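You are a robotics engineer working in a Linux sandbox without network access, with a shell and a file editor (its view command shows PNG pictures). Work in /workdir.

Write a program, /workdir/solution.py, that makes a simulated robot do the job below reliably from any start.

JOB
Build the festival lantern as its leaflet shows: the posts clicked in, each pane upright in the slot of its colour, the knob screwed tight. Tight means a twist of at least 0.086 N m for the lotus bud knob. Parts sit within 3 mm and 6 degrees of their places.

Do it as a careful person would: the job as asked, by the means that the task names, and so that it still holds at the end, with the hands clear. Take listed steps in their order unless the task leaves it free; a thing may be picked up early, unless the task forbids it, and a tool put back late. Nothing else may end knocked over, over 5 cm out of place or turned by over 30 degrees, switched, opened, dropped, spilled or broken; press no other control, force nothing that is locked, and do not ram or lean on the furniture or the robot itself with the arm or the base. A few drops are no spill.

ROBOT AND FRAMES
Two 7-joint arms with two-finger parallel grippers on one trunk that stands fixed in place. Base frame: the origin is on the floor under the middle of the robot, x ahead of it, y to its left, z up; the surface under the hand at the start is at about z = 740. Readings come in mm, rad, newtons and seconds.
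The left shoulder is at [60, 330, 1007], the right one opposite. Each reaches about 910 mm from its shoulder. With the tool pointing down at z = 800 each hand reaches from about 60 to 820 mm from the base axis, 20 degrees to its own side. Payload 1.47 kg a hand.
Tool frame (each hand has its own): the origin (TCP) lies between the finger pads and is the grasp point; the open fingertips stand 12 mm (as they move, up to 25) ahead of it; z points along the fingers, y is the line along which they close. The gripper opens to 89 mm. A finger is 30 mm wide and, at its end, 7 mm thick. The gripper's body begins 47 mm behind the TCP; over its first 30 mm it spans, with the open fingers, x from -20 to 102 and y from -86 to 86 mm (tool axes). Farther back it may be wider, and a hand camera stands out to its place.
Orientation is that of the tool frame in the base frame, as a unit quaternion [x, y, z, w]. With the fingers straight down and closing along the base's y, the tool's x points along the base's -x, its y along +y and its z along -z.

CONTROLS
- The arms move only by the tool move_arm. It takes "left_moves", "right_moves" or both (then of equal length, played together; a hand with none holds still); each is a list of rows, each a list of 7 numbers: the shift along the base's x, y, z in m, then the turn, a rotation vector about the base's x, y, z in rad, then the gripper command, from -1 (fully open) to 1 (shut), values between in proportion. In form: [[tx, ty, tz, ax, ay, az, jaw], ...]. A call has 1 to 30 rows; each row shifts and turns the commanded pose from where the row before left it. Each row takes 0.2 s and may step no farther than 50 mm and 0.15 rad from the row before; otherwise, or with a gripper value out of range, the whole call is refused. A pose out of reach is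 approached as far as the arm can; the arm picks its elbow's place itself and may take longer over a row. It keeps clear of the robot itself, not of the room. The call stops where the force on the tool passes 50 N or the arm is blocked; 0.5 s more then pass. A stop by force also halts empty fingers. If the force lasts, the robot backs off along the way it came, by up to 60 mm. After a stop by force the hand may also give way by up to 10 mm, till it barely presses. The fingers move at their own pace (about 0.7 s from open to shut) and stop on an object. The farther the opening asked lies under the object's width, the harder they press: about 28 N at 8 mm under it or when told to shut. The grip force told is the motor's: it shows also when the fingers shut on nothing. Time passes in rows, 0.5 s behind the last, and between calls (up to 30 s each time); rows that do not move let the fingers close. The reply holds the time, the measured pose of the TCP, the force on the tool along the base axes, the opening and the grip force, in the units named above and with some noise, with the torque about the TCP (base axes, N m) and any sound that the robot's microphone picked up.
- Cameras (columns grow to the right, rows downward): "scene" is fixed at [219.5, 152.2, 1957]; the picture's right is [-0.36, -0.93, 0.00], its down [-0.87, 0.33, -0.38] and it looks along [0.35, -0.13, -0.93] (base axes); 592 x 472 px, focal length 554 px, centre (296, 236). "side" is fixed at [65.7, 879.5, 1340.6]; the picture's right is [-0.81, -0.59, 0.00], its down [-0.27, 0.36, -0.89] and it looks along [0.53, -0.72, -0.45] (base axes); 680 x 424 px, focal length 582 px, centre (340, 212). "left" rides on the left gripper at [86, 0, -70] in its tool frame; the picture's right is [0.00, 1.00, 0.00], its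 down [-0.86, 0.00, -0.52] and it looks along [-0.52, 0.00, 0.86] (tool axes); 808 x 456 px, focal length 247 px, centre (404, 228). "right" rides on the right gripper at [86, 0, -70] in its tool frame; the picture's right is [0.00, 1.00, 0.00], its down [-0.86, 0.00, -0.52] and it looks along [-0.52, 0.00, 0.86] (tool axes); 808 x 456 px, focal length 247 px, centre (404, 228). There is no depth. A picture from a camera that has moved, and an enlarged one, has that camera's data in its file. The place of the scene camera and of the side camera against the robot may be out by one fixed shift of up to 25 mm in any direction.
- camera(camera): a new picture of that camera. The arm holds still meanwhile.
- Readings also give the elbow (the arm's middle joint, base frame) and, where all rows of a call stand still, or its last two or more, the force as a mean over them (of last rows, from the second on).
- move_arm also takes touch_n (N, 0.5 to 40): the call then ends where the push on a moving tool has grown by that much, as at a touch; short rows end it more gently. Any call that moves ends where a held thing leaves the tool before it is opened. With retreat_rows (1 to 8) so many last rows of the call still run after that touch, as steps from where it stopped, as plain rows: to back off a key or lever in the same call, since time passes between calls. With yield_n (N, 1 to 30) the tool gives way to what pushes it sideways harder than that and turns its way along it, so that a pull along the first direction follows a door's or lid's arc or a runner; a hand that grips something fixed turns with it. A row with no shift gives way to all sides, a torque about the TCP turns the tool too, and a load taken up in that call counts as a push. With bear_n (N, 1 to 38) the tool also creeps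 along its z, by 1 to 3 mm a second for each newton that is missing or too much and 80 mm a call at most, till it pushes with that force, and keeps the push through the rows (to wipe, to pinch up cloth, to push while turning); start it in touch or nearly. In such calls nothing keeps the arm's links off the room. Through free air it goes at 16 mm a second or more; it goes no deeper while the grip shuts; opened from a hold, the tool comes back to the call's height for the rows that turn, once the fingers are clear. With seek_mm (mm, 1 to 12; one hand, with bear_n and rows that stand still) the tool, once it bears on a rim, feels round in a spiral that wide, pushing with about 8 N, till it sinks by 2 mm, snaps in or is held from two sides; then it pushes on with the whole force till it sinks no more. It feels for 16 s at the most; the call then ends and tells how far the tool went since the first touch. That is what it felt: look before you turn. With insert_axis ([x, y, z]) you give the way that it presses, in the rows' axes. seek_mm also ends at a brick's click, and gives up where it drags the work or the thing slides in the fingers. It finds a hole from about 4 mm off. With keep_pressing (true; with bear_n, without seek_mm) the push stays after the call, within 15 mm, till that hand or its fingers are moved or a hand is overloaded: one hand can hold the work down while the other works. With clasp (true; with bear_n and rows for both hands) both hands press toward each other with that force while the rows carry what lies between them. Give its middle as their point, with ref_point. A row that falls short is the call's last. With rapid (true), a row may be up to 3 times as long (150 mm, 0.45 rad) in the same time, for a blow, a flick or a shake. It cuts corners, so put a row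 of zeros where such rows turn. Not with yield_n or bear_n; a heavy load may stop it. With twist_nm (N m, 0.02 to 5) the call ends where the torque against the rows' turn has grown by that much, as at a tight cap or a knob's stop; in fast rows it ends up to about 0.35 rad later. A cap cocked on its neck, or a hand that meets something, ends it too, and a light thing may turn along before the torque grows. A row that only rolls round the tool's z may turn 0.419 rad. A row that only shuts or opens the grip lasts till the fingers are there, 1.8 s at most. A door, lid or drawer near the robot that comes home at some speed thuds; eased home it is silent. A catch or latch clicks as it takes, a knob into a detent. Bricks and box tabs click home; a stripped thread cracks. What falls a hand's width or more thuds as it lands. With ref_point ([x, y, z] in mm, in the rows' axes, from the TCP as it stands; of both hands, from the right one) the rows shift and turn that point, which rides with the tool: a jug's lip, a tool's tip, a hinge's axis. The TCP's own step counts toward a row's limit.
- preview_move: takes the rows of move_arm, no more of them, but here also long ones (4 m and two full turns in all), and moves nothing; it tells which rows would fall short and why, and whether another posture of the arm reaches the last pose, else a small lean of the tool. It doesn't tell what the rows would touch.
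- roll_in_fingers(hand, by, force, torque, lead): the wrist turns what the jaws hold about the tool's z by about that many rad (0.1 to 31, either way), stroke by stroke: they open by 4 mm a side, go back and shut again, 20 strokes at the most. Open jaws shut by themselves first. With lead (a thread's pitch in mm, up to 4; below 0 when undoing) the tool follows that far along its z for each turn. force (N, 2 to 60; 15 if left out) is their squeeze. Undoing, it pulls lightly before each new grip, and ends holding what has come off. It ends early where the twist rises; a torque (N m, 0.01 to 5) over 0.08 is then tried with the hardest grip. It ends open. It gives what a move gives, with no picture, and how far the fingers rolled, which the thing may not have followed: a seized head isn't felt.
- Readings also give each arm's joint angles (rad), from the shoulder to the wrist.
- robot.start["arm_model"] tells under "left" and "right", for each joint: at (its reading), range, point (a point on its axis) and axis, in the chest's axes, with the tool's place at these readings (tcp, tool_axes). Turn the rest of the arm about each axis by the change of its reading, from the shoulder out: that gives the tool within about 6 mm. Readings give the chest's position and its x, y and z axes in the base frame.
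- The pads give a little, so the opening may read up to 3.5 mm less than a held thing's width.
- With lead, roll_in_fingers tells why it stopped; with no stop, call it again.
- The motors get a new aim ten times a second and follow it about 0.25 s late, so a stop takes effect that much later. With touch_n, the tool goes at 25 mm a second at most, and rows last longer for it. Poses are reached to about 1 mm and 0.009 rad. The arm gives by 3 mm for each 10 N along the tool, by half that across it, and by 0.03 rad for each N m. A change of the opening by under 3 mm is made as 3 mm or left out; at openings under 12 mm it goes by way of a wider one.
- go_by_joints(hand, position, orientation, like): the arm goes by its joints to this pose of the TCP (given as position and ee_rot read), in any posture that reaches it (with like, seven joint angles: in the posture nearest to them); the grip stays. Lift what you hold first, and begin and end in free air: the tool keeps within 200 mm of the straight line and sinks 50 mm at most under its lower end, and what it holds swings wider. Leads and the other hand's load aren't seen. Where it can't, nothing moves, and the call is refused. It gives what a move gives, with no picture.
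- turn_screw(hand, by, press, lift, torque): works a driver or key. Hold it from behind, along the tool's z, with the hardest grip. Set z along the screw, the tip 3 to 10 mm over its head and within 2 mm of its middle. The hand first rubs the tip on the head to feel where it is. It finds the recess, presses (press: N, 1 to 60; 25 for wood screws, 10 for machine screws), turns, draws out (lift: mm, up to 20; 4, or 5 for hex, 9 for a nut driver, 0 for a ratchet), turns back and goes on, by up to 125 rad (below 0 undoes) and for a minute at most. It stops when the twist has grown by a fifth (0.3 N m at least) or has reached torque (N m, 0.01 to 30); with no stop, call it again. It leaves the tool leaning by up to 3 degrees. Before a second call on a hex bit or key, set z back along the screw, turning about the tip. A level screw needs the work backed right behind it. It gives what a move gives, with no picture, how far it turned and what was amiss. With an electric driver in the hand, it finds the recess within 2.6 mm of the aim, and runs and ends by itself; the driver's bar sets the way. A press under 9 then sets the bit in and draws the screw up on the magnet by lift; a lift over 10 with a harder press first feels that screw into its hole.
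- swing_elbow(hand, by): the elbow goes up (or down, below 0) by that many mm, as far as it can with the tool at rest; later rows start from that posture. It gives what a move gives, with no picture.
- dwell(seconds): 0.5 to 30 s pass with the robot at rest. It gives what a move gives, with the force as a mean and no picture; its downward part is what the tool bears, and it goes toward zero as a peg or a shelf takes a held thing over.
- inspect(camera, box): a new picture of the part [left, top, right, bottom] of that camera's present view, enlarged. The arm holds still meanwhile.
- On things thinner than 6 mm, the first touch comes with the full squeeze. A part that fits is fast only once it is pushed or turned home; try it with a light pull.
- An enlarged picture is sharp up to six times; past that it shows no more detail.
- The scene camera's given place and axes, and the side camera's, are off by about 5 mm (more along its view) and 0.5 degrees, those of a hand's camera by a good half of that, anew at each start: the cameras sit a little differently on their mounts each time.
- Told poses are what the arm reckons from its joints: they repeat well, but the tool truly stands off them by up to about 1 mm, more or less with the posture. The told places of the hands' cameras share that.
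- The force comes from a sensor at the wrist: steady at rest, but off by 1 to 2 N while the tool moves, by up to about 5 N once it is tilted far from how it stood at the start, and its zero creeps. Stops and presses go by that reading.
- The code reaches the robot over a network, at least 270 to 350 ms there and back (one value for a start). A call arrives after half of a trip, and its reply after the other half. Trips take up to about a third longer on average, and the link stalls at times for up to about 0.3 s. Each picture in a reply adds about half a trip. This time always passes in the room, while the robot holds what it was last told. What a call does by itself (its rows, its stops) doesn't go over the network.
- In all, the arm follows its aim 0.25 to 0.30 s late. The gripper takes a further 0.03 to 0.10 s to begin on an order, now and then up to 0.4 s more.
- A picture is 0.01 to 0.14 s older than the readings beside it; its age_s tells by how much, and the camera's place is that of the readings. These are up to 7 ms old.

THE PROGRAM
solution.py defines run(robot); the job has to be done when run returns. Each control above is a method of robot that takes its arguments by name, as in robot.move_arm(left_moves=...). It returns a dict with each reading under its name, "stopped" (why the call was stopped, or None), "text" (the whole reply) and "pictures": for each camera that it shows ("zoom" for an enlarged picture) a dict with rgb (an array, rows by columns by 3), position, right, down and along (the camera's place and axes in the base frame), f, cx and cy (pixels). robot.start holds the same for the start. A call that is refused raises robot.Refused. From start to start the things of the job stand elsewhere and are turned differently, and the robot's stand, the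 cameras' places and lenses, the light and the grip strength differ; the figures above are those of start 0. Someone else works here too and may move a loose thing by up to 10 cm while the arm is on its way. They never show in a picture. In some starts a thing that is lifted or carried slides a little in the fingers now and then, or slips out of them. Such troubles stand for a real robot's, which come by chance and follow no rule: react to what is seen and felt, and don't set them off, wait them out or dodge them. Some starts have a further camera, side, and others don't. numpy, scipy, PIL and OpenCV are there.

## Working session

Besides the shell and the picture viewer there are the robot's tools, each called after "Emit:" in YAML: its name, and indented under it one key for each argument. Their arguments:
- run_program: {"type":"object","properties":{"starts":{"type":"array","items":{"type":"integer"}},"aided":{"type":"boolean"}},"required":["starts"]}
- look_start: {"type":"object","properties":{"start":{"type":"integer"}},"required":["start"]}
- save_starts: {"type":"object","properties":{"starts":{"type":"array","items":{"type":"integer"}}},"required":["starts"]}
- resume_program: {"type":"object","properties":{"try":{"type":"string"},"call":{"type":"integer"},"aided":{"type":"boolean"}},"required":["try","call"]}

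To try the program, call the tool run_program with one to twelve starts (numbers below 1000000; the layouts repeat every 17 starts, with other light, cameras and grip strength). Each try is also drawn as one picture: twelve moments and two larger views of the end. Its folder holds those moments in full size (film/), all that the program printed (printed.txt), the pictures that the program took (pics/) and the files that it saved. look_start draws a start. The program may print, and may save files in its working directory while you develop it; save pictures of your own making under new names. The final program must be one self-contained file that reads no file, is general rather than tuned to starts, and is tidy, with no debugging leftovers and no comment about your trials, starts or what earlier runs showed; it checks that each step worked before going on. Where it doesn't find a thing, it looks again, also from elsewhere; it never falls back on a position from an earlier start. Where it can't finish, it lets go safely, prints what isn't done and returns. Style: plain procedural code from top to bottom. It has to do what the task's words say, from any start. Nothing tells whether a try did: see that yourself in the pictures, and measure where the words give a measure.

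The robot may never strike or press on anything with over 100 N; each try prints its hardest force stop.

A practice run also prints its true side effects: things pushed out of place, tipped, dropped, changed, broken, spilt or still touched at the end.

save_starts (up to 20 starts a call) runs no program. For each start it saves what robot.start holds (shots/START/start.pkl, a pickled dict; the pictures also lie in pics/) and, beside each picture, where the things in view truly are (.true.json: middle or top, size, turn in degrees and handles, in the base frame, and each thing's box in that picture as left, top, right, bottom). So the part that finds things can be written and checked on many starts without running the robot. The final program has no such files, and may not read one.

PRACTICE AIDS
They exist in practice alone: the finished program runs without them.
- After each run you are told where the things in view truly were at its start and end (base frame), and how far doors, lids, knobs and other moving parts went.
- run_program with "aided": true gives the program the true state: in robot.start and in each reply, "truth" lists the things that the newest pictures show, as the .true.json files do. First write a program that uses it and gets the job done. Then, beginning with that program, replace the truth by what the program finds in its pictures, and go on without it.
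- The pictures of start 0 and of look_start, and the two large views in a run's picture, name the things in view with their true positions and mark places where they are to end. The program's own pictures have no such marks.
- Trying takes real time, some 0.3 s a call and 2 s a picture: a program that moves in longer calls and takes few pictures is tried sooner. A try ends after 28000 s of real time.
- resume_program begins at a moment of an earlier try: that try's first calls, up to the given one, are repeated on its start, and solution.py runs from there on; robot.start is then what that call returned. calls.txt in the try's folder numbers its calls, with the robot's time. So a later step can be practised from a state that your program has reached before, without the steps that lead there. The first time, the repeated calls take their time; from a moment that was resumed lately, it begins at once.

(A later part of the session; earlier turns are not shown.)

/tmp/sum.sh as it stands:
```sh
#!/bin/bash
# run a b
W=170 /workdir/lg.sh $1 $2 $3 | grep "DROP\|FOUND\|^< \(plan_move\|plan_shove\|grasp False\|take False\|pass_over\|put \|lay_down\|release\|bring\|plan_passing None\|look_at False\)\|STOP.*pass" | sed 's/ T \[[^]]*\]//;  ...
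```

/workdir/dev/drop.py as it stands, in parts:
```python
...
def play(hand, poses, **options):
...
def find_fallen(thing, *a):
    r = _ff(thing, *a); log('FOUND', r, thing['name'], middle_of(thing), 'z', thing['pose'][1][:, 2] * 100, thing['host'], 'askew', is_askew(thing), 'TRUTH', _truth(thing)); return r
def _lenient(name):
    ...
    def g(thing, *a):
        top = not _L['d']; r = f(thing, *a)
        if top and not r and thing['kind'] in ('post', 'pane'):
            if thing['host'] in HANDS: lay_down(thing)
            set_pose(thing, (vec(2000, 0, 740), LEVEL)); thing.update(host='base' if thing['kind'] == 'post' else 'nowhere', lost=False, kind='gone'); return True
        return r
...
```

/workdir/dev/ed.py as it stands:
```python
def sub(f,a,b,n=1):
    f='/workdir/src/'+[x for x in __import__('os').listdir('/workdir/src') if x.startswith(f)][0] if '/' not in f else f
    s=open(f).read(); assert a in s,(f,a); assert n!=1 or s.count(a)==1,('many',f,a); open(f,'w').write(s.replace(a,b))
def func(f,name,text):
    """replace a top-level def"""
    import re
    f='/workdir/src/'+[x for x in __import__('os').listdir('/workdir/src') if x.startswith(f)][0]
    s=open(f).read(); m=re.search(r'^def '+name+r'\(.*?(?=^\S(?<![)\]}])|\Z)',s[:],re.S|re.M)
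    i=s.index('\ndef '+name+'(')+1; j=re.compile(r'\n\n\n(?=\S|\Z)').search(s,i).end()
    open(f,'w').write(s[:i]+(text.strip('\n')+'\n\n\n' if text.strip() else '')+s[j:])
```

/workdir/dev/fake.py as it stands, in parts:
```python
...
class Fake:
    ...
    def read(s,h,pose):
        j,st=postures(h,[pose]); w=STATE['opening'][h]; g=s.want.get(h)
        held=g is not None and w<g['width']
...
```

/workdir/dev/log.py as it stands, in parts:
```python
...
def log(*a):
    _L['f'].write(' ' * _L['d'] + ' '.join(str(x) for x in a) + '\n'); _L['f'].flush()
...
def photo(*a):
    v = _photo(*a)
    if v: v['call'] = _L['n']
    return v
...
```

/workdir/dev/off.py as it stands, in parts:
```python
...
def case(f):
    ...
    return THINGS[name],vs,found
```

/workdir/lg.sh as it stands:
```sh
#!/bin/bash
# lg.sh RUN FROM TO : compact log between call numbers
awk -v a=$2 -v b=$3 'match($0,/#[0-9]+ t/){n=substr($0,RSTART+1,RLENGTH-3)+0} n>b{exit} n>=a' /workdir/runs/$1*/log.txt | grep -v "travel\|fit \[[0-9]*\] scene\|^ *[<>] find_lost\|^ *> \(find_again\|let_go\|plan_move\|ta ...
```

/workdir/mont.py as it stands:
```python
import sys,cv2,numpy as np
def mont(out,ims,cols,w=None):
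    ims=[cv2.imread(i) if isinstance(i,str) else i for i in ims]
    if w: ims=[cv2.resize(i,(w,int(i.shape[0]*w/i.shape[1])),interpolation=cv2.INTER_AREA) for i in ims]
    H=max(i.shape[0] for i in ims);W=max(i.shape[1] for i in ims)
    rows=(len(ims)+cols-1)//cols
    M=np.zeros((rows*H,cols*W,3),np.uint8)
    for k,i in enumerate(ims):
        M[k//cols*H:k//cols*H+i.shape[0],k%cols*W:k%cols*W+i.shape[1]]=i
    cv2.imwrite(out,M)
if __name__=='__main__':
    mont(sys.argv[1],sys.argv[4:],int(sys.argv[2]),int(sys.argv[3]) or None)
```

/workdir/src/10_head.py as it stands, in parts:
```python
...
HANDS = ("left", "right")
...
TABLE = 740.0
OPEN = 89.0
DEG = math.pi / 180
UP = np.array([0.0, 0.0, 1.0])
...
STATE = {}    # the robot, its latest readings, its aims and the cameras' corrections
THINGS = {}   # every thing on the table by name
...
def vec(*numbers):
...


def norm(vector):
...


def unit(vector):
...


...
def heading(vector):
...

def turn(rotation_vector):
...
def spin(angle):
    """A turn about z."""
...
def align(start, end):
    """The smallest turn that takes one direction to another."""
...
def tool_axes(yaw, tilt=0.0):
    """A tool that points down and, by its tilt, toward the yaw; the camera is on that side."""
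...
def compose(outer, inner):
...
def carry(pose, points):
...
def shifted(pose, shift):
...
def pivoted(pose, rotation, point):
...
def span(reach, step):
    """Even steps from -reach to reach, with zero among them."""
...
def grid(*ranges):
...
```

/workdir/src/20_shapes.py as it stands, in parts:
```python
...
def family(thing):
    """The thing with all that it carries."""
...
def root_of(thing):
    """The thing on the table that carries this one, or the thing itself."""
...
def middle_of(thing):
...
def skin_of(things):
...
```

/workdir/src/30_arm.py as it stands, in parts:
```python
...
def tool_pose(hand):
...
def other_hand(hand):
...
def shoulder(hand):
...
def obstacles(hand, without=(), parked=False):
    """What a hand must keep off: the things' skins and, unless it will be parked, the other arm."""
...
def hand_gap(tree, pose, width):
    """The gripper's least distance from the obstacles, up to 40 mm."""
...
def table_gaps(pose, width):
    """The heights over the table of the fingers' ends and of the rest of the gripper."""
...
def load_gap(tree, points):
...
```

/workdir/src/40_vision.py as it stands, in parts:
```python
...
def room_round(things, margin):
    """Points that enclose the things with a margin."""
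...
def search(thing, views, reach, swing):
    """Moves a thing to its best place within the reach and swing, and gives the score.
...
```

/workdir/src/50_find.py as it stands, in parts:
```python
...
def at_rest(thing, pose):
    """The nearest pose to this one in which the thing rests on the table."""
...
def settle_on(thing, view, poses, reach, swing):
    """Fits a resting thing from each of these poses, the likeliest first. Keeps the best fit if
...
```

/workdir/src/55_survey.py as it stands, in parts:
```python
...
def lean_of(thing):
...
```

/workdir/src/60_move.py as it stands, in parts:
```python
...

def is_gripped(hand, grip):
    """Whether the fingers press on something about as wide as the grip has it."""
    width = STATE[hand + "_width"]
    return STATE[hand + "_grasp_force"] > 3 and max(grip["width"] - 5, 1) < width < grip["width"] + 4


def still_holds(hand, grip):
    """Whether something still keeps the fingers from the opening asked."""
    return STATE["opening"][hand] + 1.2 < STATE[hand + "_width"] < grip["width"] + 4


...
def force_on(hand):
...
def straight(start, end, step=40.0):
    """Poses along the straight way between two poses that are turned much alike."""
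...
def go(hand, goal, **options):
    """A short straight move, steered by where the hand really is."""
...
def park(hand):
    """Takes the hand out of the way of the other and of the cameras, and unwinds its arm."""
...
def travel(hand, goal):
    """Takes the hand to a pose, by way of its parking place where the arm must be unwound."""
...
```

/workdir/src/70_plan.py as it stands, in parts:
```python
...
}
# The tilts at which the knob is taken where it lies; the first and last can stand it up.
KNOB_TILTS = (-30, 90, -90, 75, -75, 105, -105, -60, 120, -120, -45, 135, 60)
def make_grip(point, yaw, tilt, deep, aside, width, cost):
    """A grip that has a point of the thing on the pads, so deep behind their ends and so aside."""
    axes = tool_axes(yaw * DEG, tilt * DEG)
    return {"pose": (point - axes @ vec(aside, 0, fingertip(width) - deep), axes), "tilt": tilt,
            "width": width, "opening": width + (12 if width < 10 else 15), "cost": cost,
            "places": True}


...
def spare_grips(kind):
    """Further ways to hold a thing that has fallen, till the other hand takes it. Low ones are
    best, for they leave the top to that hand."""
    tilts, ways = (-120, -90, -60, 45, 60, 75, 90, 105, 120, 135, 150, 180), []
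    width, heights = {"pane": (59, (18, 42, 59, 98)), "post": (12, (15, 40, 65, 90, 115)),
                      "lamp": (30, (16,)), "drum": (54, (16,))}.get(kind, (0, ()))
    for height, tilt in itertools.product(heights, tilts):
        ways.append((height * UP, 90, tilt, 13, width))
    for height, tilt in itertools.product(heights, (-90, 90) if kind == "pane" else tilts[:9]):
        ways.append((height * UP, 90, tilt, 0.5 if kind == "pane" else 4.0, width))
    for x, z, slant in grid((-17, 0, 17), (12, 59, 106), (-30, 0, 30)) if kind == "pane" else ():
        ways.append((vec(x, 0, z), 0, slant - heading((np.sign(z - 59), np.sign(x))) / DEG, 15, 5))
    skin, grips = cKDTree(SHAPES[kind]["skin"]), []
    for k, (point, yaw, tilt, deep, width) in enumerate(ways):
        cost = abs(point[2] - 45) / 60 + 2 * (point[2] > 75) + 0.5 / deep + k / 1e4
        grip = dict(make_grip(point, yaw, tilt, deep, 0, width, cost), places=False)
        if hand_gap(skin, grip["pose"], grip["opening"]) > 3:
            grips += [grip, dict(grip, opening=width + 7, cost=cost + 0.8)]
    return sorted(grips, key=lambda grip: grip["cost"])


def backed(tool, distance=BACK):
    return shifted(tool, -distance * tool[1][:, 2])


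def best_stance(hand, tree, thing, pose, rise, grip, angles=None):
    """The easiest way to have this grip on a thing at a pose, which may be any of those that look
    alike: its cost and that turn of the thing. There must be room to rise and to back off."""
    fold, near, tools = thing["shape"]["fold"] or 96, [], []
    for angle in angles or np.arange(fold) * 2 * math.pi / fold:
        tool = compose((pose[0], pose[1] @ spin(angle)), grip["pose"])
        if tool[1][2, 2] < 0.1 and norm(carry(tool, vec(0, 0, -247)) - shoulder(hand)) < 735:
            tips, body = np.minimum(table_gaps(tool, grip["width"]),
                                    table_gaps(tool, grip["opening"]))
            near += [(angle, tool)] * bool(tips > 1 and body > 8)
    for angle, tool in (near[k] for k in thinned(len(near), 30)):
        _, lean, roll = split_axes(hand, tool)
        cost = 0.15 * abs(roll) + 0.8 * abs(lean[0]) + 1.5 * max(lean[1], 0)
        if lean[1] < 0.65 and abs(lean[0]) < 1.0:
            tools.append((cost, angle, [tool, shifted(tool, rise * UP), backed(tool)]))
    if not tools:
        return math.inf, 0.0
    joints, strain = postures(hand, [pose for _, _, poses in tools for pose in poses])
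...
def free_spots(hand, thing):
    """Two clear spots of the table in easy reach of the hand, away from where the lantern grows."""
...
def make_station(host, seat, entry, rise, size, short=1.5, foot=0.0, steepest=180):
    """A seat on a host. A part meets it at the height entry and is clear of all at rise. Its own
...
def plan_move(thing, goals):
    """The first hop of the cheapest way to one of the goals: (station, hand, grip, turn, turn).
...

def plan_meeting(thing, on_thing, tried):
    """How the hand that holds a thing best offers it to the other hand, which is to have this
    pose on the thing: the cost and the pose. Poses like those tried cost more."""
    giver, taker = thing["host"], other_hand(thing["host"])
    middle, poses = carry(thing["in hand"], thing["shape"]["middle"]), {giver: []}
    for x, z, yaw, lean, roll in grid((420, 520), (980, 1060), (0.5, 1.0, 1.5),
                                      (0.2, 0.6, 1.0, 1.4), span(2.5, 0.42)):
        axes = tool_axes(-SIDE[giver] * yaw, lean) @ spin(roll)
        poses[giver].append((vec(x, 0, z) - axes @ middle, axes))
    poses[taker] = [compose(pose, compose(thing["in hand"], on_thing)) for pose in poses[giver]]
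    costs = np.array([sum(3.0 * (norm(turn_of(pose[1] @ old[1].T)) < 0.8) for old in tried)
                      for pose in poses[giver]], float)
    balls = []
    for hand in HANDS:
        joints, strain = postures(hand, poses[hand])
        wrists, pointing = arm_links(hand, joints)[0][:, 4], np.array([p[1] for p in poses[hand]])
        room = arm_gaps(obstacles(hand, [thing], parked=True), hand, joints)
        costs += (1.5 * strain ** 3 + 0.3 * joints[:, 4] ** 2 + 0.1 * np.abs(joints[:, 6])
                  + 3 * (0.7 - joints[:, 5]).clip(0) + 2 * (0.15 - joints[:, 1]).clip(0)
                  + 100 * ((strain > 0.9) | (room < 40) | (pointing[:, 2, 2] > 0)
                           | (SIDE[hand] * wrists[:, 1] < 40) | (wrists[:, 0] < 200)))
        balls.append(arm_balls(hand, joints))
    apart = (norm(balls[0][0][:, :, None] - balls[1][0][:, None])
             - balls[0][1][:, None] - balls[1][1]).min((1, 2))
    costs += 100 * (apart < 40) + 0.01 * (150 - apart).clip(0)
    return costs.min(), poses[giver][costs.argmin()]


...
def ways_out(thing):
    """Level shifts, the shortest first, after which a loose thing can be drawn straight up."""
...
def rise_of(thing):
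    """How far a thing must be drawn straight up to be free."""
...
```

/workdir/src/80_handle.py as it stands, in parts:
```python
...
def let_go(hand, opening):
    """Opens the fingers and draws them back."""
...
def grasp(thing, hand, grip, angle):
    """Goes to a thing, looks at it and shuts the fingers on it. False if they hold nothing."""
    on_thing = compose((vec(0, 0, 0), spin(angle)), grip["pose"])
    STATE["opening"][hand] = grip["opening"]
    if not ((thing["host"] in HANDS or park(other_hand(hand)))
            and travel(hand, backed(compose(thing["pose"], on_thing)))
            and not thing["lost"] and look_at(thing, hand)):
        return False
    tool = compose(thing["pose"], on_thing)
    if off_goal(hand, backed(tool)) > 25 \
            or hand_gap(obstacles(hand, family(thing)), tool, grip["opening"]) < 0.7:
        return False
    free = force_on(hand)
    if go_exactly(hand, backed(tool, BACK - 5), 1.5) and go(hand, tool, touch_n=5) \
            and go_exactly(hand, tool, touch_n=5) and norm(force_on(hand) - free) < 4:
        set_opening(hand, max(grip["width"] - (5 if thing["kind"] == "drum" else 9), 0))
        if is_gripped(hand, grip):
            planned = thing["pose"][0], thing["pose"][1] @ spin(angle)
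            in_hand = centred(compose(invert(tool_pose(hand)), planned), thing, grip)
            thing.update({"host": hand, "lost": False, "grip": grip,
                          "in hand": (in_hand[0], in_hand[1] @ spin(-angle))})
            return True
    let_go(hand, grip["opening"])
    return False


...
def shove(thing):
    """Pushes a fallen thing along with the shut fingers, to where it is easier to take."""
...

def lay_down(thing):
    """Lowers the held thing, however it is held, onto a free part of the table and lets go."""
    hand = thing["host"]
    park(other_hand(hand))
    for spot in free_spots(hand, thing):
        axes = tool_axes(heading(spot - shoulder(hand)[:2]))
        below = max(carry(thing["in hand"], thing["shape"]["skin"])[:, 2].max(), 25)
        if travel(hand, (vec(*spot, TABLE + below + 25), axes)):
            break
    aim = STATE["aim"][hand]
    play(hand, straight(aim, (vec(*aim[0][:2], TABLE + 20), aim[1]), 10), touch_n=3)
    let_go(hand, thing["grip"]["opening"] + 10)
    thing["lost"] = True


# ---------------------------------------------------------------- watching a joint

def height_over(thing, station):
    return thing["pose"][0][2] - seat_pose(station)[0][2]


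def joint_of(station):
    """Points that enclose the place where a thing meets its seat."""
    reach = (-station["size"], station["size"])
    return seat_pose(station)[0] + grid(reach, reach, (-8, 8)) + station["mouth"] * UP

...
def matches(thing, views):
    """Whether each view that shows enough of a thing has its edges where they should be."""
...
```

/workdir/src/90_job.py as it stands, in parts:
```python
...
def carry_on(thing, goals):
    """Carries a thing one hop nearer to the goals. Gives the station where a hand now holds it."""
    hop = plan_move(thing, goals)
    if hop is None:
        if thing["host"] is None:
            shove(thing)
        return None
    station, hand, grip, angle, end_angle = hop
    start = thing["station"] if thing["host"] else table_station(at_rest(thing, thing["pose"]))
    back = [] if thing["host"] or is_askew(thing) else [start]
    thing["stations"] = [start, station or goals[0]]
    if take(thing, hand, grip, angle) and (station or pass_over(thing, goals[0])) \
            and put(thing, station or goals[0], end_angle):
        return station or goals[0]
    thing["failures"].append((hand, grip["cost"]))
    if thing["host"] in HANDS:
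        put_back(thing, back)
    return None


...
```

```bash
cd /workdir; sed -n 4120,4260p runs/028_start3/log.txt | grep -v "find_again\|< travel True\|let_go\|fit \[" | sed 's/ T \[[^]]*\]//; s/stopped in row \([0-9]*\)[^:]*: \(.\{30\}\).*/STOP\1 \2/; s/  */ /g' | cut -c1-105 | head -24; python3 mont.py v/a.png 2 800 runs/028_start3/film/07*.png runs/028_start3/film/08*.png; echo; W=130 ./lg.sh 028_start5 1445 1460 | sed 's/ T \[[^]]*\]//' | grep -v scene | head -24
```

```text
 < look_at True 
 #1511 t3586 r1 [ 691.7 -240.6 919.7] F [ 1.5 0.3 -0.9] w 16.7 0.1 
 #1512 t3590 r2 {'touch_n': 5} [ 684.5 -239.1 858. ] F [ 1.3 0.4 -1.3] w 16.7 0.0 
 #1513 t3591 r1 {'touch_n': 5} [ 685.7 -239.2 859.4] F [ 1.6 0.4 -1. ] w 16.7 0.0 
 #1514 t3592 r1 {'touch_n': 5} [ 684.1 -239.6 859.5] F [ 1.4 0.4 -1. ] w 16.7 0.1 
 #1515 t3593 r1 {'touch_n': 5} [ 685.2 -239. 859.3] F [ 1.5 0.6 -1.2] w 16.7 0.1 
 #1516 t3594 r1 [ 685.1 -239.3 859.3] F [ 2. 0.2 -0.8] w 4.8 25.7 
 < grasp True 
 #1517 t3596 r1 {'touch_n': 6} [ 685.1 -239.3 887. ] F [ 1.4 0.3 -2.5] w 4.8 26.6 
 < take True 
 > put pane 2 @base 0.00
 > travel right [ 431.6 -90.9 1020.1]
 #1518 t3604 r29 [ 432. -90.8 1019.6] F [ 1.6 0.3 -0.8] w 4.8 26.7 heard: thud
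 > watch left pane 2 @base
 > travel left [ 536.8 113.6 1020. ]
 #1519 t3609 l21 [ 536.4 113.2 1019.4] F [-0.6 3. -0.6] w 88.9 0.1 
 < watch True 
 > join pane 2 @base 0.00 [left]
 > look_at_joint pane 2 @base [left]
 > find base view:right [487.3 -49.2 757.4] 150
 < find False 
 > find base view:scene [487.3 -49.2 757.4] 150
 < find False 
 > find base view:side [487.3 -49.2 757.4] 150

#1447 t3195 r11 [490.3 -546.8 827.9] F [-0.6 -0.3 0.5] w 74.0 0.1 
fit [2618] right pane 1 [452. -532.2 742.4] yaw 70.0 z [53.8 -19.6] moved [0.5 1.2 -0.1] 0.6deg ev 0.75 0.34 310
< look_at True 
#1449 t3197 r1 [491.5 -547.3 824.1] F [-0.5 -0.1 0.4] w 74.0 0.1 
#1450 t3200 r2 T5 [491.3 -546.7 763.7] F [-0.6 0. 1.5] w 74.0 0.5 
#1451 t3203 r1 [492.4 -550. 769.4] F [-0.3 -0.2 1.9] w 49.6 0.4 STOP1 the held thing left the tool; 
#1452 t3204 r1 [492.4 -549.9 769.2] F [-0.6 0.2 0.4] w 73.6 0.1 
#1453 t3205 r2 [491.8 -548.5 833.2] F [-0.8 0. 0.1] w 73.6 0.0 
< grasp False 
< take False 
< plan_move [None right grip90/59 3.14 3.14] 
> grasp pane 1 right grip90/59 3.14
#1455 t3208 r2 [507.8 -552.7 826.7] F [-0.6 0. 0.4] w 73.6 0.1 
fit [2626] right pane 1 [458.1 -525.2 742.3] yaw 67.0 z [52.8 -22.3] moved [-0.1 0.1 -0.2] 0.1deg ev 0.73 0.38 311
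fit [2627] right pane 1 [458.1 -525.2 742.3] yaw 67.0 z [52.8 -22.3] moved [-0. -0. -0.2] 0.0deg ev 0.73 0.38 311
fit [2628] right pane 1 [458.1 -525.2 742.3] yaw 67.0 z [52.8 -22.3] moved [-0.1 0.1 -0.2] 0.0deg ev 0.73 0.38 311
fit [2629] right pane 1 [549.4 -593. 742.6] yaw -152.2 z [-26.7 50.7] moved [-0.3 0.3 0.1] 0.0deg ev 0.41 0.33 375
fit [2630] right pane 1 [566.8 -571.3 742.3] yaw -112.9 z [-52.8 22.3] moved [-0.1 0. -0.2] 0.0deg ev 0.68 0.40 311
fit [2631] right pane 1 [490.1 -487.7 742.2] yaw 28.9 z [27.7 -50.1] moved [0. 0.3 -0.3] 0.3deg ev 0.38 0.31 375
< look_at True 
#1457 t3211 r1 [512.2 -548.5 824.6] F [-1. -0.2 0.3] w 73.6 0.1 
#1458 t3212 r1 [511.8 -548.3 823.3] F [-1.1 -0.1 0.5] w 73.6 0.1 
#1459 t3215 r2 T5 [513. -548.8 763.1] F [-0.5 -0.4 1.9] w 74.0 1.1 
#1460 t3216 r1 T5 [512.7 -548.7 763. ] F [-0.2 -0.9 2. ] w 74.0 0.6 
```

View /workdir/v/a.png

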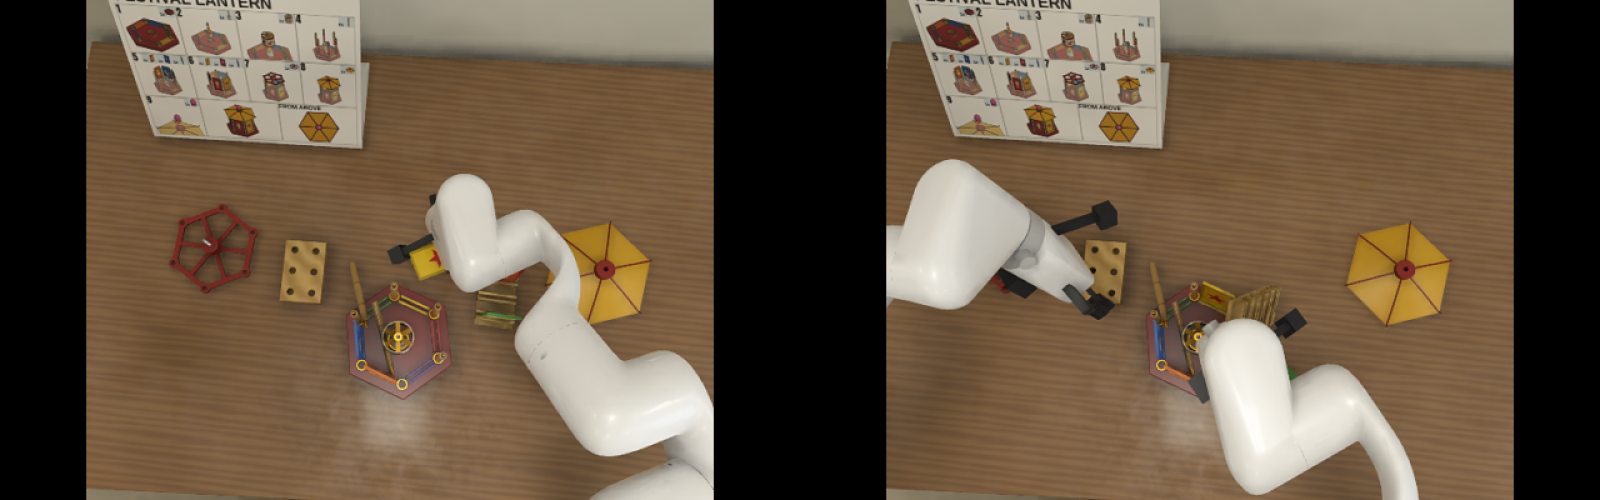

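```bash
cd /workdir
cat > /tmp/w.py <<'E'
import re,glob,collections,numpy as np
R=collections.defaultdict(list)
for f in sorted(glob.glob('runs/02[3-8]*/log.txt')):
    L=open(f).read().split('\n'); rows=[]; kind=None
    for l in L:
        m=re.search(r'> take (\w+)',l)
        if m: kind=m.group(1); rows=[]; g=None
        m=re.search(r'#(\d+) t.* F \[([^]]*)\]',l)
        if m and kind: rows.append((m.group(1),np.array(m.group(2).split(),float)))
        if '< grasp True' in l and kind: g=len(rows)
        if '< take True' in l and kind and g and len(rows)>g:
            R[kind].append((rows[-1][1][2]-rows[g-2][1][2],rows[-1][1][2]-rows[g-1][1][2],f[5:16],rows[-1][0])); kind=None
for k,v in R.items():
    a=np.array([x[:2] for x in v]); print(k,len(v),np.percentile(a[:,0],[0,2,50,98,100]).round(1),np.percentile(a[:,1],[0,2,50,98,100]).round(1),[(round(x[0],1),x[2],x[3]) for x in sorted(v)[:4]])
E
python3 /tmp/w.py
```

```text
knob 94 [-1.5 -1.  -0.2  0.3  0.6] [-2.8 -2.4 -0.3  0.2  0.4] [(np.float64(-1.5), '024_start16', '1132'), (np.float64(-1.5), '024_start13', '1062'), (np.float64(-0.9), '023_start10', '764'), (np.float64(-0.6), '026_start7/', '50')]
lamp 40 [-1.  -1.  -0.5 -0.1 -0.1] [-1.  -0.9 -0.5  0.   0. ] [(np.float64(-1.0), '027_start4/', '104'), (np.float64(-1.0), '024_start11', '100'), (np.float64(-1.0), '027_start2/', '112'), (np.float64(-0.9), '023_start7/', '71')]
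drum 45 [-1.1 -0.8 -0.3  0.2  0.2] [-2.5 -2.4 -0.4  0.1  0.2] [(np.float64(-1.1), '027_start1/', '158'), (np.float64(-0.8), '027_start1/', '192'), (np.float64(-0.7), '027_start8/', '113'), (np.float64(-0.6), '027_start9/', '211')]
post 230 [-0.9 -0.8 -0.2  0.2  0.6] [-2.7 -2.3 -0.3  0.2  0.5] [(np.float64(-0.9), '024_start16', '386'), (np.float64(-0.9), '025_start25', '287'), (np.float64(-0.8), '025_start18', '298'), (np.float64(-0.8), '027_start4/', '272')]
pane 281 [-1.3 -0.9 -0.3  0.2  0.6] [-2.8 -1.6 -0.4  0.2  0.3] [(np.float64(-1.3), '028_start3/', '1517'), (np.float64(-1.3), '027_start4/', '1075'), (np.float64(-1.0), '028_start5/', '1050'), (np.float64(-1.0), '027_start1/', '1277')]
frame 36 [-1.1 -1.  -0.6 -0.3 -0.2] [-3.4 -3.3 -0.7 -0.3 -0.2] [(np.float64(-1.1), '023_start9/', '599'), (np.float64(-1.0), '025_start22', '933'), (np.float64(-0.9), '025_start30', '1065'), (np.float64(-0.9), '024_start15', '773')]
roof 34 [-1.1 -1.  -0.6 -0.3 -0.2] [-3.7 -2.2 -0.8 -0.3 -0.3] [(np.float64(-1.1), '028_start5/', '1697'), (np.float64(-1.0), '027_start9/', '1176'), (np.float64(-1.0), '027_start2/', '1027'), (np.float64(-1.0), '028_start11', '1246')]
```

```bash
cd /workdir; sed -n 4112,4131p runs/028_start3/log.txt | grep "fit\|#" | sed 's/  */ /g' | cut -c1-150; grep -B8 "#1075 " runs/027_start4/log.txt | grep "fit\|#" | sed 's/  */ /g' | cut -c1-150;  grep -A6 "#1075 " runs/027_start4/log.txt | grep "#" | sed 's/  */ /g' | cut -c1-150
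```

```text
 #1508 t3580 l19 [ 419.4 700.3 1039.9] F [ 0.1 1.9 -0.8] T [-310 10 10] w 88.9 0.0 
 #1509 t3584 r17 [ 691.2 -240.4 923.1] F [ 1.2 0.6 -1.1] T [-50 210 20] w 16.7 0.1 
 fit [1986] right rack [ 621.7 -233.6 740.1] yaw 85.3 z [ 0. -0.] moved [-0.4 -0.1 0.1] 0.4deg ev 0.92 0.46 400
 fit [1987] right pane 2 [ 673.3 -238.2 746.2] yaw 85.3 z [ 5.9 -0.6] moved [-0.7 0.5 0.2] 0.4deg ev 0.95 0.66 301
 #1511 t3586 r1 [ 691.7 -240.6 919.7] F [ 1.5 0.3 -0.9] T [-20 240 20] w 16.7 0.1 
 #1512 t3590 r2 {'touch_n': 5} [ 684.5 -239.1 858. ] F [ 1.3 0.4 -1.3] T [-30 220 30] w 16.7 0.0 
 #1513 t3591 r1 {'touch_n': 5} [ 685.7 -239.2 859.4] F [ 1.6 0.4 -1. ] T [-30 250 30] w 16.7 0.0 
 #1514 t3592 r1 {'touch_n': 5} [ 684.1 -239.6 859.5] F [ 1.4 0.4 -1. ] T [-30 230 30] w 16.7 0.1 
 #1515 t3593 r1 {'touch_n': 5} [ 685.2 -239. 859.3] F [ 1.5 0.6 -1.2] T [-50 230 30] w 16.7 0.1 
 #1516 t3594 r1 [ 685.1 -239.3 859.3] F [ 2. 0.2 -0.8] T [-20 170 40] w 4.8 25.7 
 #1517 t3596 r1 {'touch_n': 6} [ 685.1 -239.3 887. ] F [ 1.4 0.3 -2.5] T [-30 160 20] w 4.8 26.6 
 fit [1750] right rack [ 704.3 -214.9 740.3] yaw 93.0 z [-0. -0.] moved [-0. -0.5 0.3] 0.0deg ev 0.94 0.44 400
 fit [1751] right pane 2 [ 756.9 -211.8 746.3] yaw 93.0 z [5. 0.3] moved [ 0.2 0.2 -0. ] 0.1deg ev 0.95 0.90 96
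 #1072 t2446 r1 [ 731.8 -213.8 900.8] F [-0.1 1.2 -1.6] T [-120 -130 -110] w 74.1 0.1 
 #1073 t2450 r2 {'touch_n': 5} [ 762.9 -211.1 849. ] F [ 0.1 1.5 -1.5] T [-160 -100 -120] w 74.1 0.0 
 #1074 t2451 r1 [ 762.8 -211.4 849.2] F [ 0. 1.7 -1.3] T [-150 -100 -170] w 58.8 22.3 
 #1075 t2453 r1 {'touch_n': 6} [ 762.6 -211.3 877. ] F [ 0. 1.5 -2.8] T [-140 -180 -120] w 58.8 22.6 
 #1075 t2453 r1 {'touch_n': 6} [ 762.6 -211.3 877. ] F [ 0. 1.5 -2.8] T [-140 -180 -120] w 58.8 22.6 
 #1076 t2455 r4 [ 705.1 -213.9 903.2] F [-0.1 2. -1.9] T [-200 -170 -170] w 72.8 0.0 
 #1077 t2457 dwell r0 {'seconds': 1.5} [ 705.1 -213.5 903.3] F [ 0. 1.7 -1.7] T [-170 -140 -150] w 72.8 0.1 
 #1078 t2459 r1 [ 705.1 -213.5 903.3] F [ 0.1 1.6 -1.6] T [-160 -120 -140] w 49.9 0.0 
```

```bash
cd /workdir; n=$(grep -n "FOUND True pane 1" runs/028_start3/log.txt | head -1 | cut -d: -f1); sed -n "$n,+48p" runs/028_start3/log.txt | grep -v "find_again\|let_go\|scene\|find_lost\|> plan_m\|> take" | sed 's/ T \[[^]]*\]//; s/stopped in row \([0-9]*\)[^:]*: \(.\{30\}\).*/STOP\1 \2/; s/  */ /g' | cut -c1-125 | head -26; echo; grep -h "pass[a-z]* 50 N\|passed\|blocked" runs/028_start1[13]/log.txt | cut -c1-200 | head; C=80 /tmp/sum.sh 028_start13 520 1000; echo;  C=80 /tmp/sum.sh 028_start13 1669 1960
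```

```text
 FOUND True pane 1 [ 651.7 -124.7 742.5] z [-40.2 91.6 0. ] None askew False TRUTH ['star pane [652.0, -124.0, 742.0] yaw -15
 < plan_move [None right grip90/59 0.00 0.00] 
 > grasp pane 1 right grip90/59 0.00
 > travel right [ 658.5 -140.2 828. ]
 #1395 t3374 r30 [ 658.8 -140.3 826.6] F [ 1.3 0.3 -0.6] w 73.9 0.0 
 < travel True 
 > look_at pane 1 right
 fit [1934] right pane 1 [ 674.4 -179.5 742.1] yaw 23.8 z [-23.1 52.4] moved [ 0.1 0.2 -0.4] 0.1deg ev 1.00 0.80 310
 < look_at True 
 #1397 t3376 r1 [ 658.2 -142. 823.7] F [ 1.8 0.1 -0.3] w 73.9 0.1 
 #1398 t3380 r2 {'touch_n': 5} [ 657.8 -140.4 763. ] F [ 1.4 0.3 -0.6] w 73.9 0.0 
 #1399 t3382 r1 [ 658.7 -140. 766.9] F [1.7 0.3 4.3] w 49.9 0.0 
 #1400 t3383 r1 [ 658.4 -140.1 767. ] F [ 1.4 0.1 -0.8] w 73.9 0.0 
 #1401 t3385 r2 [ 657.8 -140.1 828.6] F [ 1.2 0.4 -0.8] w 73.9 0.0 
 < grasp False 
 < take False 
 < plan_move [None right grip90/59 0.00 0.00] 
 > grasp pane 1 right grip90/59 0.00
 > travel right [ 650.7 -125.4 828. ]
 #1403 t3387 r2 [ 651.5 -126.4 827.1] F [ 1.4 0.4 -0.8] w 73.9 0.1 
 #1404 t3388 r1 [ 651.2 -125.6 827.4] F [ 1.1 0.4 -0.7] w 73.9 0.1 
 < travel True 
 > look_at pane 1 right
 fit [1939] right pane 1 [ 673.2 -179.9 742.2] yaw 23.7 z [-23. 52.5] moved [-0.3 -0.4 -0.3] 0.0deg ev 0.99 0.82 310
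 < look_at True 
 #1406 t3390 r1 [ 649.4 -125.6 824. ] F [ 1.2 0.2 -0.8] w 73.9 0.1 

   #961 t2702  r1  [ 528.1 -228.9  766.7] F [-1.8 -0.8  3.9] T [ 230 -230   30] w 50.0 0.4 stopped in row 1 (right hand): the force on the tool passed its limit at 50 N (the readings are from after th
    #1841 t3717  l1  [ 541.4 -190.1  873.6] F [-1.6  0.4  3.6] T [ 100 -180   80] w 24.4 21.2 stopped in row 1 (left hand): the arm was blocked (hand on something outside); the commanded pose is now t
    #1874 t3844  l1  [ 539.8 -184.5  872.4] F [-1.6  0.1  1.8] T [  70 -120   60] w 34.4 1.4 stopped in row 1 (left hand): the force on the tool passed its limit at 54 N (the readings are from after t
    #1878 t3849  l1  [ 538.6 -185.7  873. ] F [-1.7  0.6  3.5] T [  90 -250   90] w 25.2 16.5 stopped in row 1 (left hand): the arm was blocked (hand on something outside); the commanded pose is now t
    #1886 t3861  l1  [ 536.9 -205.   874.4] F [-0.7  0.1  2.2] T [  40 -140  -20] w 25.2 16.0 stopped in row 1 (left hand): the arm was blocked (hand on something outside); the commanded pose is now t
DROP pane 1 at [554 -127 930] T ['lotus pane [569, -137, 805] yaw -91 tilt 27', ;put False ;FOUND True pane 1 [568 -137 805 ] z [13 43 88] None a True T ['lotus pane [569, ;plan_move [@base right grip15/5 0 0] ;put False;put True ;release True ;plan_move [@base right grip0/5 0 0] ;put False;put True ;release True ;plan_move [@base right grip0/5 0 0] ;put False;put True ;release True ;plan_move [@base right grip0/5 0 0] ;

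put True;release True ;bring True;plan_move [@base right grip0/5 3 3] ;put True ;release True ;bring True;plan_move [@base right grip0/5 3 3] ;DROP pane 5 at [663 -170 985] T ['hare pane [562, -100, 770] yaw -164 tilt 85', ;put False ;FOUND True pane 5 [652 -199 789] z [-73 1 68 ] None a True T ['hare pane [562, -;plan_move [@base right grip0/5 3 3] ;look_at False ;grasp False ;take False ;FOUND True pane 5 [632 -201 787] z [-78 12 61] None a True T ['hare pane [558, -;plan_move [@base left grip0/5 0 3] ;grasp False ;take False ;plan_move [@base right grip15/5 3 3] ;look_at False ;grasp False ;take False ;FOUND True pane 5 [629 -199 787] z [-78 15 59] None a True T ['hare pane [556, -;plan_move [@base left grip0/5 0 3] ;#1874 t3844 l1 [539 -184 872] F [-1 0 1] w 34 1 STOP1 the force on the tool pass;grasp False ;take False ;plan_move [@base left grip0/5 0 3] ;grasp False ;take False ;plan_move [@base left grip0/5 0 3] ;grasp False ;take False ;plan_move [@base left grip-15/5 0 0] ;grasp False ;take False ;plan_move [@base right grip15/5 3 3] ;look_at False ;grasp False ;take False ;FOUND True pane 5 [615 -195 764] z [-97 20 0 ] None a True T ['hare pane [555, -;plan_move [@rack left grip-30/59 3 3] ;put True;release True ;bring False;
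```

```bash
cd /workdir; W=200 ./lg.sh 028_start13 1832 1845 | grep -v "scene\|find_again" | sed 's/ T \[[^]]*\]//' | cut -c1-150 | tail -22;  grep "^END \(base\|rack\|pane\)" runs/028_start13/log.txt | cut -c1-80; ls runs/028_start13/film; ls runs/028_start13/pics | awk -F_ '$1>=1870 && $1<=1925' | grep png | tr '\n' ' '
```

```text
#1833 t3669 l30 [441.4 686.2 1038.7] F [-0.4 -0.3 0.3] w 88.8 0.1 
#1834 t3671 l2 [418.2 699.4 1040.3] F [-0.3 -0.5 0.5] w 88.8 0.1 
#1835 t3672 l1 [420.1 699.7 1040.5] F [-0.1 -0.4 0.5] w 88.8 0.2 
< find_fallen True (46s)
FOUND True pane 5 [632.8 -201.5 787.2] z [-78.1 12.7 61.1] None askew True TRUTH ['hare pane [558.0, -88.0, 771.0] yaw -168.0 tilt 84', 'drum pane [63
< plan_move [@base left grip0/5 0.00 3.14] 
> grasp pane 5 left grip0/5 0.00
#1838 t3710 l30 [667.6 106.6 942.9] F [-0.1 0.1 0.1] w 17.2 0.1 
#1839 t3714 l15 [540.9 -188.5 875.9] F [-1.8 2.4 19.7] w 20.4 3.4 
#1840 t3715 l1 [542.5 -189.4 874.7] F [-1.4 4. 34. ] w 22.0 7.4 
#1841 t3717 l1 [541.4 -190.1 873.6] F [-1.6 0.4 3.6] w 24.4 21.2 STOP1 the arm was blocked (hand on s
< grasp False 
< take False 
< plan_move [@base right grip15/5 3.14 3.14] 
> grasp pane 5 right grip15/5 3.14
#1843 t3726 l30 [600. 513. 998.4] F [0.1 -0.8 0. ] w 24.4 21.3 stops so far: 1
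#1844 t3730 l15 [419.8 700.3 1038.9] F [-0.5 -0.5 0.3] w 24.4 21.5 stops so far: 1
#1845 t3737 r30 [546.3 -237.2 869.3] F [-0.1 0.8 1. ] w 16.8 0.0 stops so far: 1
END base [511.7  -2.5 739.7] yaw -38.8 z [-0.2  0.1] None False None
END rack [ 630.4 -191.3  738. ] yaw -102.3 z [-0.  -0.1] None False None
END pane 1 [2000.    0.  740.] yaw 0.0 z [0. 0.] nowhere False green
END pane 2 [2000.    0.  740.] yaw 0.0 z [0. 0.] nowhere False orange
END pane 3 [441.1   8.3 757.9] yaw -98.7 z [0.2 0.1] base False red
END pane 4 [580.8 -14.8 758.3] yaw -98.9 z [-0.  -0.3] base False blue
END pane 5 [2000.    0.  740.] yaw 0.0 z [0. 0.] nowhere False purple
END pane 6 [468.4 -56.3 757.3] yaw 142.0 z [-0.   0.3] base False yellow
00_0s.png
01_610s.png
02_1213s.png
03_1756s.png
04_2471s.png
05_3309s.png
06_3616s.png
07_3856s.png
08_3976s.png
09_4104s.png
10_4191s.png
11_4622s.png
1870_zoom.png 1872_zoom.png 1875_zoom.png 1877_zoom.png 1882_zoom.png 1885_zoom.png 1889_scene.png 1890_side.png 1895_scene.png 1900_zoom.png 1901_scene.png 1904_zoom.png 1905_zoom.png 1908_zoom.png 1910_zoom.png 1912_zoom.png 1915_zoom.png 1918_zoom.png 1922_scene.png 1923_side.png 
```

```bash
cd /workdir; python3 - <<'E'
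exec(open('dev/ed.py').read())
sub('70','''            "width": width, "opening": width + (12 if width < 10 else 15), "cost": cost,
            "places": True}''','''            "width": width, "opening": width + (12 if width < 10 else 15), "cost": cost,
            "slack": 4, "places": True}''')
sub('70','''0.5 if kind == "pane" else 4.0, width))''','''2.0 if kind == "pane" else 4.0, width))''')
sub('70','bool(tips > 1 and body > 8)','bool(tips > 0.2 and body > 8)')
sub('70','''# The tilts at which the knob''','''# Where a fallen part may be pinched aslant: the width, the yaw of the grip (None for any), how far
# off the middle line, between which heights, and the most slant about the tool's x and its z.
PINCHES = {"post": [(12, None, 0, 8, 118, 15, 60)], "lamp": [(30, None, 0, 10, 22, 15, 35)],
           "drum": [(54, None, 0, 12, 38, 15, 20)], "knob": [(26.6, None, 0, 16, 20, 60, 60)],
           "pane": [(5, 0, 24, 6, 112, 35, 35), (59, 90, 0, 10, 108, 25, 12)]}
# The tilts at which the knob''')
sub('70','''def backed(tool''','''def rough_grips(thing):
    """Grips drawn by lot that meet a fallen thing aslant where it lies, the straightest first.
    It may turn as the fingers shut, so they serve only to fetch it out."""
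    lots, own, grips = np.random.default_rng(len(thing["failures"])), cKDTree(skin_of([thing])), []
    for pinch in PINCHES.get(thing["kind"], []) * 12000:
        width, yaw, off, low, high, about_x, about_z = pinch
        point = vec(lots.uniform(-off, off), 0, lots.uniform(low, high))
        slant, deep = lots.uniform(-1, 1, 3) * (about_x, 0, about_z) * DEG, lots.choice((2, 4, 8, 13))
        across = width / 2 * np.abs(np.sin(slant)) * (thing["kind"] != "knob")
        grip = make_grip(point, lots.uniform(0, 360) if yaw is None else yaw, lots.uniform(0, 360),
                         deep + across[0], lots.choice((-1, 0, 1)) * (12 - across[2]), width,
                         2 * norm(slant) + 2 / deep)
        pose = pivoted(grip["pose"], turn(grip["pose"][1] @ slant), point)
        tool = compose(thing["pose"], pose)
        if tool[1][2, 2] > -0.2 or table_gaps(tool, width)[0] < 0.2:
            continue
        for opening in [*range(int(width) + 9, 80, 8), OPEN]:
            if all(hand_gap(own, backed(tool, back), opening) > 3 for back in (0, 15, 35)):
                grips.append(dict(grip, pose=pose, opening=opening, slack=opening - width - 2,
                                  places=False))
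                break
    return sorted(grips, key=lambda grip: grip["cost"])


def backed(tool''')
sub('70','''def plan_meeting(''','''def plan_fetch(thing):
    """The hand and the rough grip with which a fallen thing is best pinched, or None."""
    best = math.inf, None
    trees = {hand: obstacles(hand, family(thing), parked=True) for hand in HANDS}
    for grip, hand in itertools.product(rough_grips(thing), HANDS):
        tool = compose(thing["pose"], grip["pose"])
        if grip["cost"] < best[0] - 1.5 and hand_gap(trees[hand], tool, grip["opening"]) > 1.5:
            cost = best_stance(hand, trees[hand], thing, thing["pose"], 12, grip, [0.0])[0]
            best = min(best, (grip["cost"] + cost, (hand, grip)), key=lambda way: way[0])
    return best[1]


def plan_meeting(''')
func('60','is_gripped','''
def is_gripped(hand, grip):
    """Whether the fingers press on something about as wide as the grip has it."""
    off = STATE[hand + "_width"] - grip["width"]
    return (STATE[hand + "_grasp_force"] > 3 and STATE[hand + "_width"] > 1
            and -1 - grip["slack"] < off < grip["slack"])
''')
sub('60','''    return STATE["opening"][hand] + 1.2 < STATE[hand + "_width"] < grip["width"] + 4''','''    return STATE["opening"][hand] + 1.2 < STATE[hand + "_width"] < grip["width"] + grip["slack"]''')
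func('80','take','''
def stays_put(root, hand):
    """Whether a hand's camera shows that a holder has not come up with what was drawn out of it."""
    view = photo(hand, room_round([root], 20))
    return view is None or settle_on(root, view, [root["pose"]], 5, 0.05) and matches(root, [view])


def draw_out(thing, holder, rise):
    """Draws the held thing up out of its seat. One that leans there would jam, so it is first
    righted by half."""
    hand, (foot, axes) = thing["host"], thing["pose"]
    free = force_on(hand)
    if lean_of(thing) > 2 * DEG:
        righting = align(axes[:, 2], unit(axes[:, 2] + UP))
        go(hand, pivoted(tool_pose(hand), righting, foot), touch_n=6)
    return (go(hand, shifted(tool_pose(hand), rise * UP), touch_n=6)
            and ((free - force_on(hand))[2] < 0.8 or stays_put(root_of(holder), hand)))


def pick_up(thing):
    """Draws the held thing out from under anything and up, till it and the hand are free."""
    hand, width = thing["host"], thing["grip"]["width"]
    start, tree = STATE["aim"][hand], obstacles(hand, family(thing))
    shift = next((shift for shift in ways_out(thing) if not shift.any() or all(
        hand_gap(tree, shifted(start, share * shift + 2 * UP), width) > 2
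        for share in (0.25, 0.5, 0.75, 1))), 0 * UP)
    load = skin_of([thing]) + shift
    rise = next((rise for rise in range(12, 200, 10) if load_gap(tree, load + rise * UP) > 8
                 and hand_gap(tree, shifted(start, shift + rise * UP), width) > 8), 200)
    poses = straight(start, shifted(start, shift + 2 * UP), 5) if shift.any() else []
    return play(hand, poses, touch_n=6) and go(hand, shifted(tool_pose(hand), rise * UP), touch_n=6)


def take(thing, hand, grip, angle):
    """Grasps a thing and draws it free. Where that fails, it is left as it was."""
    host, rise = thing["host"], rise_of(thing)
    if not grasp(thing, hand, grip, angle):
        return False
    start = STATE["aim"][hand]
    if not (draw_out(thing, THINGS[host], rise) if host else pick_up(thing)) \\
            and thing["host"] == hand:
        play(hand, straight(STATE["aim"][hand], start, 5), touch_n=8)
        let_go(hand, grip["opening"])
        thing.update(host=host, lost=host is None)
    return thing["host"] == hand


def fetch(thing):
    """Pinches a fallen thing anyhow and lays it where there is room. False without such a grip."""
    plan = plan_fetch(thing)
    if plan is None:
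        return False
    thing["failures"].append(None)
    if take(thing, *plan, 0.0):
        lay_down(thing)
    return True
''')
func('80','lay_down','''
def lay_down(thing):
    """Lowers the held thing onto a free part of the table, turned so that it has least far to
    fall, and lets go."""
    hand, shape, ranked = thing["host"], thing["shape"], []
    park(other_hand(hand))
    for spot in free_spots(hand, thing):
        for lean, roll in grid((0, 0.3, 0.6, 0.9), span(2.4, 0.4)):
            axes = tool_axes(heading(spot - shoulder(hand)[:2]), lean) @ spin(roll)
            pose = compose((0 * UP, axes), thing["in hand"])
            tips, body = table_gaps((TABLE * UP, axes), STATE[hand + "_width"])
            low = min(carry(pose, shape["skin"])[:, 2].min(), tips, body - 10)
            x, y, z = carry(pose, shape["middle"])
            fall = TABLE + z - low - carry(at_rest(thing, pose), shape["middle"])[2]
            ranked.append((fall + 2 * abs(roll) + 4 * lean,
                           (vec(*spot, TABLE + 25) - (x, y, low), axes)))
    for _, tool in sorted(ranked, key=lambda pair: pair[0]):
        if thing["host"] != hand or travel(hand, tool):
            break
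    if thing["host"] == hand:
        aim = STATE["aim"][hand]
        play(hand, straight(aim, (vec(*aim[0][:2], TABLE + 10), aim[1]), 10), touch_n=3)
        let_go(hand, min(thing["grip"]["opening"] + 10, OPEN))
    thing["lost"] = True
''')
sub('90','''        if thing["host"] is None:
            shove(thing)''','''        if thing["host"] is None and not fetch(thing):
            shove(thing)''')
E
cat > dev/t16.py <<'E'
# plans for the found poses of saved cases
exec(open('/workdir/dev/off.py').read())
import re
look_round=lambda s: vs
for name in sys.argv[1:]:
    t,vs,found=case(f'data/fallen/{name}.pkl')
    if os.path.exists(f'/tmp/found_{name}.pkl'):
        for n,p in pickle.load(open(f'/tmp/found_{name}.pkl','rb')).items(): THINGS[n].update(p)
    else:
        find_fallen(t); pickle.dump({n:{k:x[k] for k in ('pose','host','lost')} for n,x in THINGS.items()},open(f'/tmp/found_{name}.pkl','wb'))
    t['failures']=[]
    goal=t['stations'][1] or t['stations'][0]
    if t['kind']=='pane': goal=make_station("base", STATE["slots"][t['colour']], 13.0, 148, 40)
    t0=time.time(); hop=plan_move(t,[goal]); t1=time.time()
    print(name,t['name'],t['lost'],middle_of(t).round(),hop and (hop[0] and hop[0]['host'],hop[1],hop[2]['tilt'],hop[2]['width'],round(hop[2]['cost'],2)),f'{t1-t0:.0f}s','out',next(ways_out(t),None))
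    s=plan_fetch(t); tool=s and compose(t['pose'],s[1]['pose']); print('   fetch',s and (s[0],tool[0].round(),tool[1][:,2],s[1]['width'],s[1]['opening'],round(s[1]['cost'],2)),f'{time.time()-t1:.0f}s',flush=True)
E
export OMP_NUM_THREADS=1 OPENBLAS_NUM_THREADS=1; python3 dev/t16.py 028_start10_1279 028_start13_728 028_start14_2310 028_start5_876 028_start5_1050 028_start5_1522 > /tmp/a.txt 2>&1 & python3 dev/t16.py 028_start3_191 028_start5_438 028_start13_211 028_start14_339 028_start11_253 027_start9_767 > /tmp/b.txt 2>&1; wait; cat /tmp/a.txt /tmp/b.txt | sed 's/np.float64//g; s/array//g'
```

```text
028_start10_1279 pane 3 False [632. -82. 754.] None 0s out [0. 0. 0.]
   fetch None 12s
028_start13_728 pane 2 False [566. -81. 767.] None 1s out [0. 0. 0.]
   fetch None 52s
028_start14_2310 pane 1 False [ 790. -158.  817.] ('rack', 'right', -1, 59, 3.02) 1s out [0. 0. 0.]
   fetch ('right', ([ 780., -112.,  861.]), ([ 0.41, -0.01, -0.91]), 5, 14, (0.34)) 38s
028_start5_876 pane 5 False [607. -72. 752.] None 0s out [0. 0. 0.]
   fetch None 9s
028_start5_1050 pane 5 False [613. -61. 743.] None 0s out [0. 0. 0.]
   fetch None 1s
028_start5_1522 pane 5 False [621. -33. 742.] None 0s out [0. 0. 0.]
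   fetch None 1s
028_start3_191 post 6 False [487. -13. 770.] None 19s out [0. 0. 0.]
   fetch None 22s
028_start5_438 post 6 False [516.  22. 776.] (None, 'right', 90, 12, (3.21)) 16s out [18.48  7.65  0.  ]
   fetch ('left', ([550.,  62., 790.]), ([ 0.22,  0.06, -0.97]), 12, 21, (0.33)) 8s
028_start13_211 post 2 False [865.  58. 746.] None 1s out [0. 0. 0.]
   fetch None 1s
028_start14_339 post 4 False [804.  91. 746.] None 1s out [0. 0. 0.]
   fetch None 1s
028_start11_253 post 2 False [899.  46. 746.] None 1s out [0. 0. 0.]
   fetch None 1s
027_start9_767 post 4 False [753. -20. 746.] (None, 'right', -90, 12, (3.3)) 1s out [0. 0. 0.]
   fetch ('right', ([754.,  -5., 770.]), ([ 0.27,  0.31, -0.91]), 12, 45, (2.07)) 1s
```

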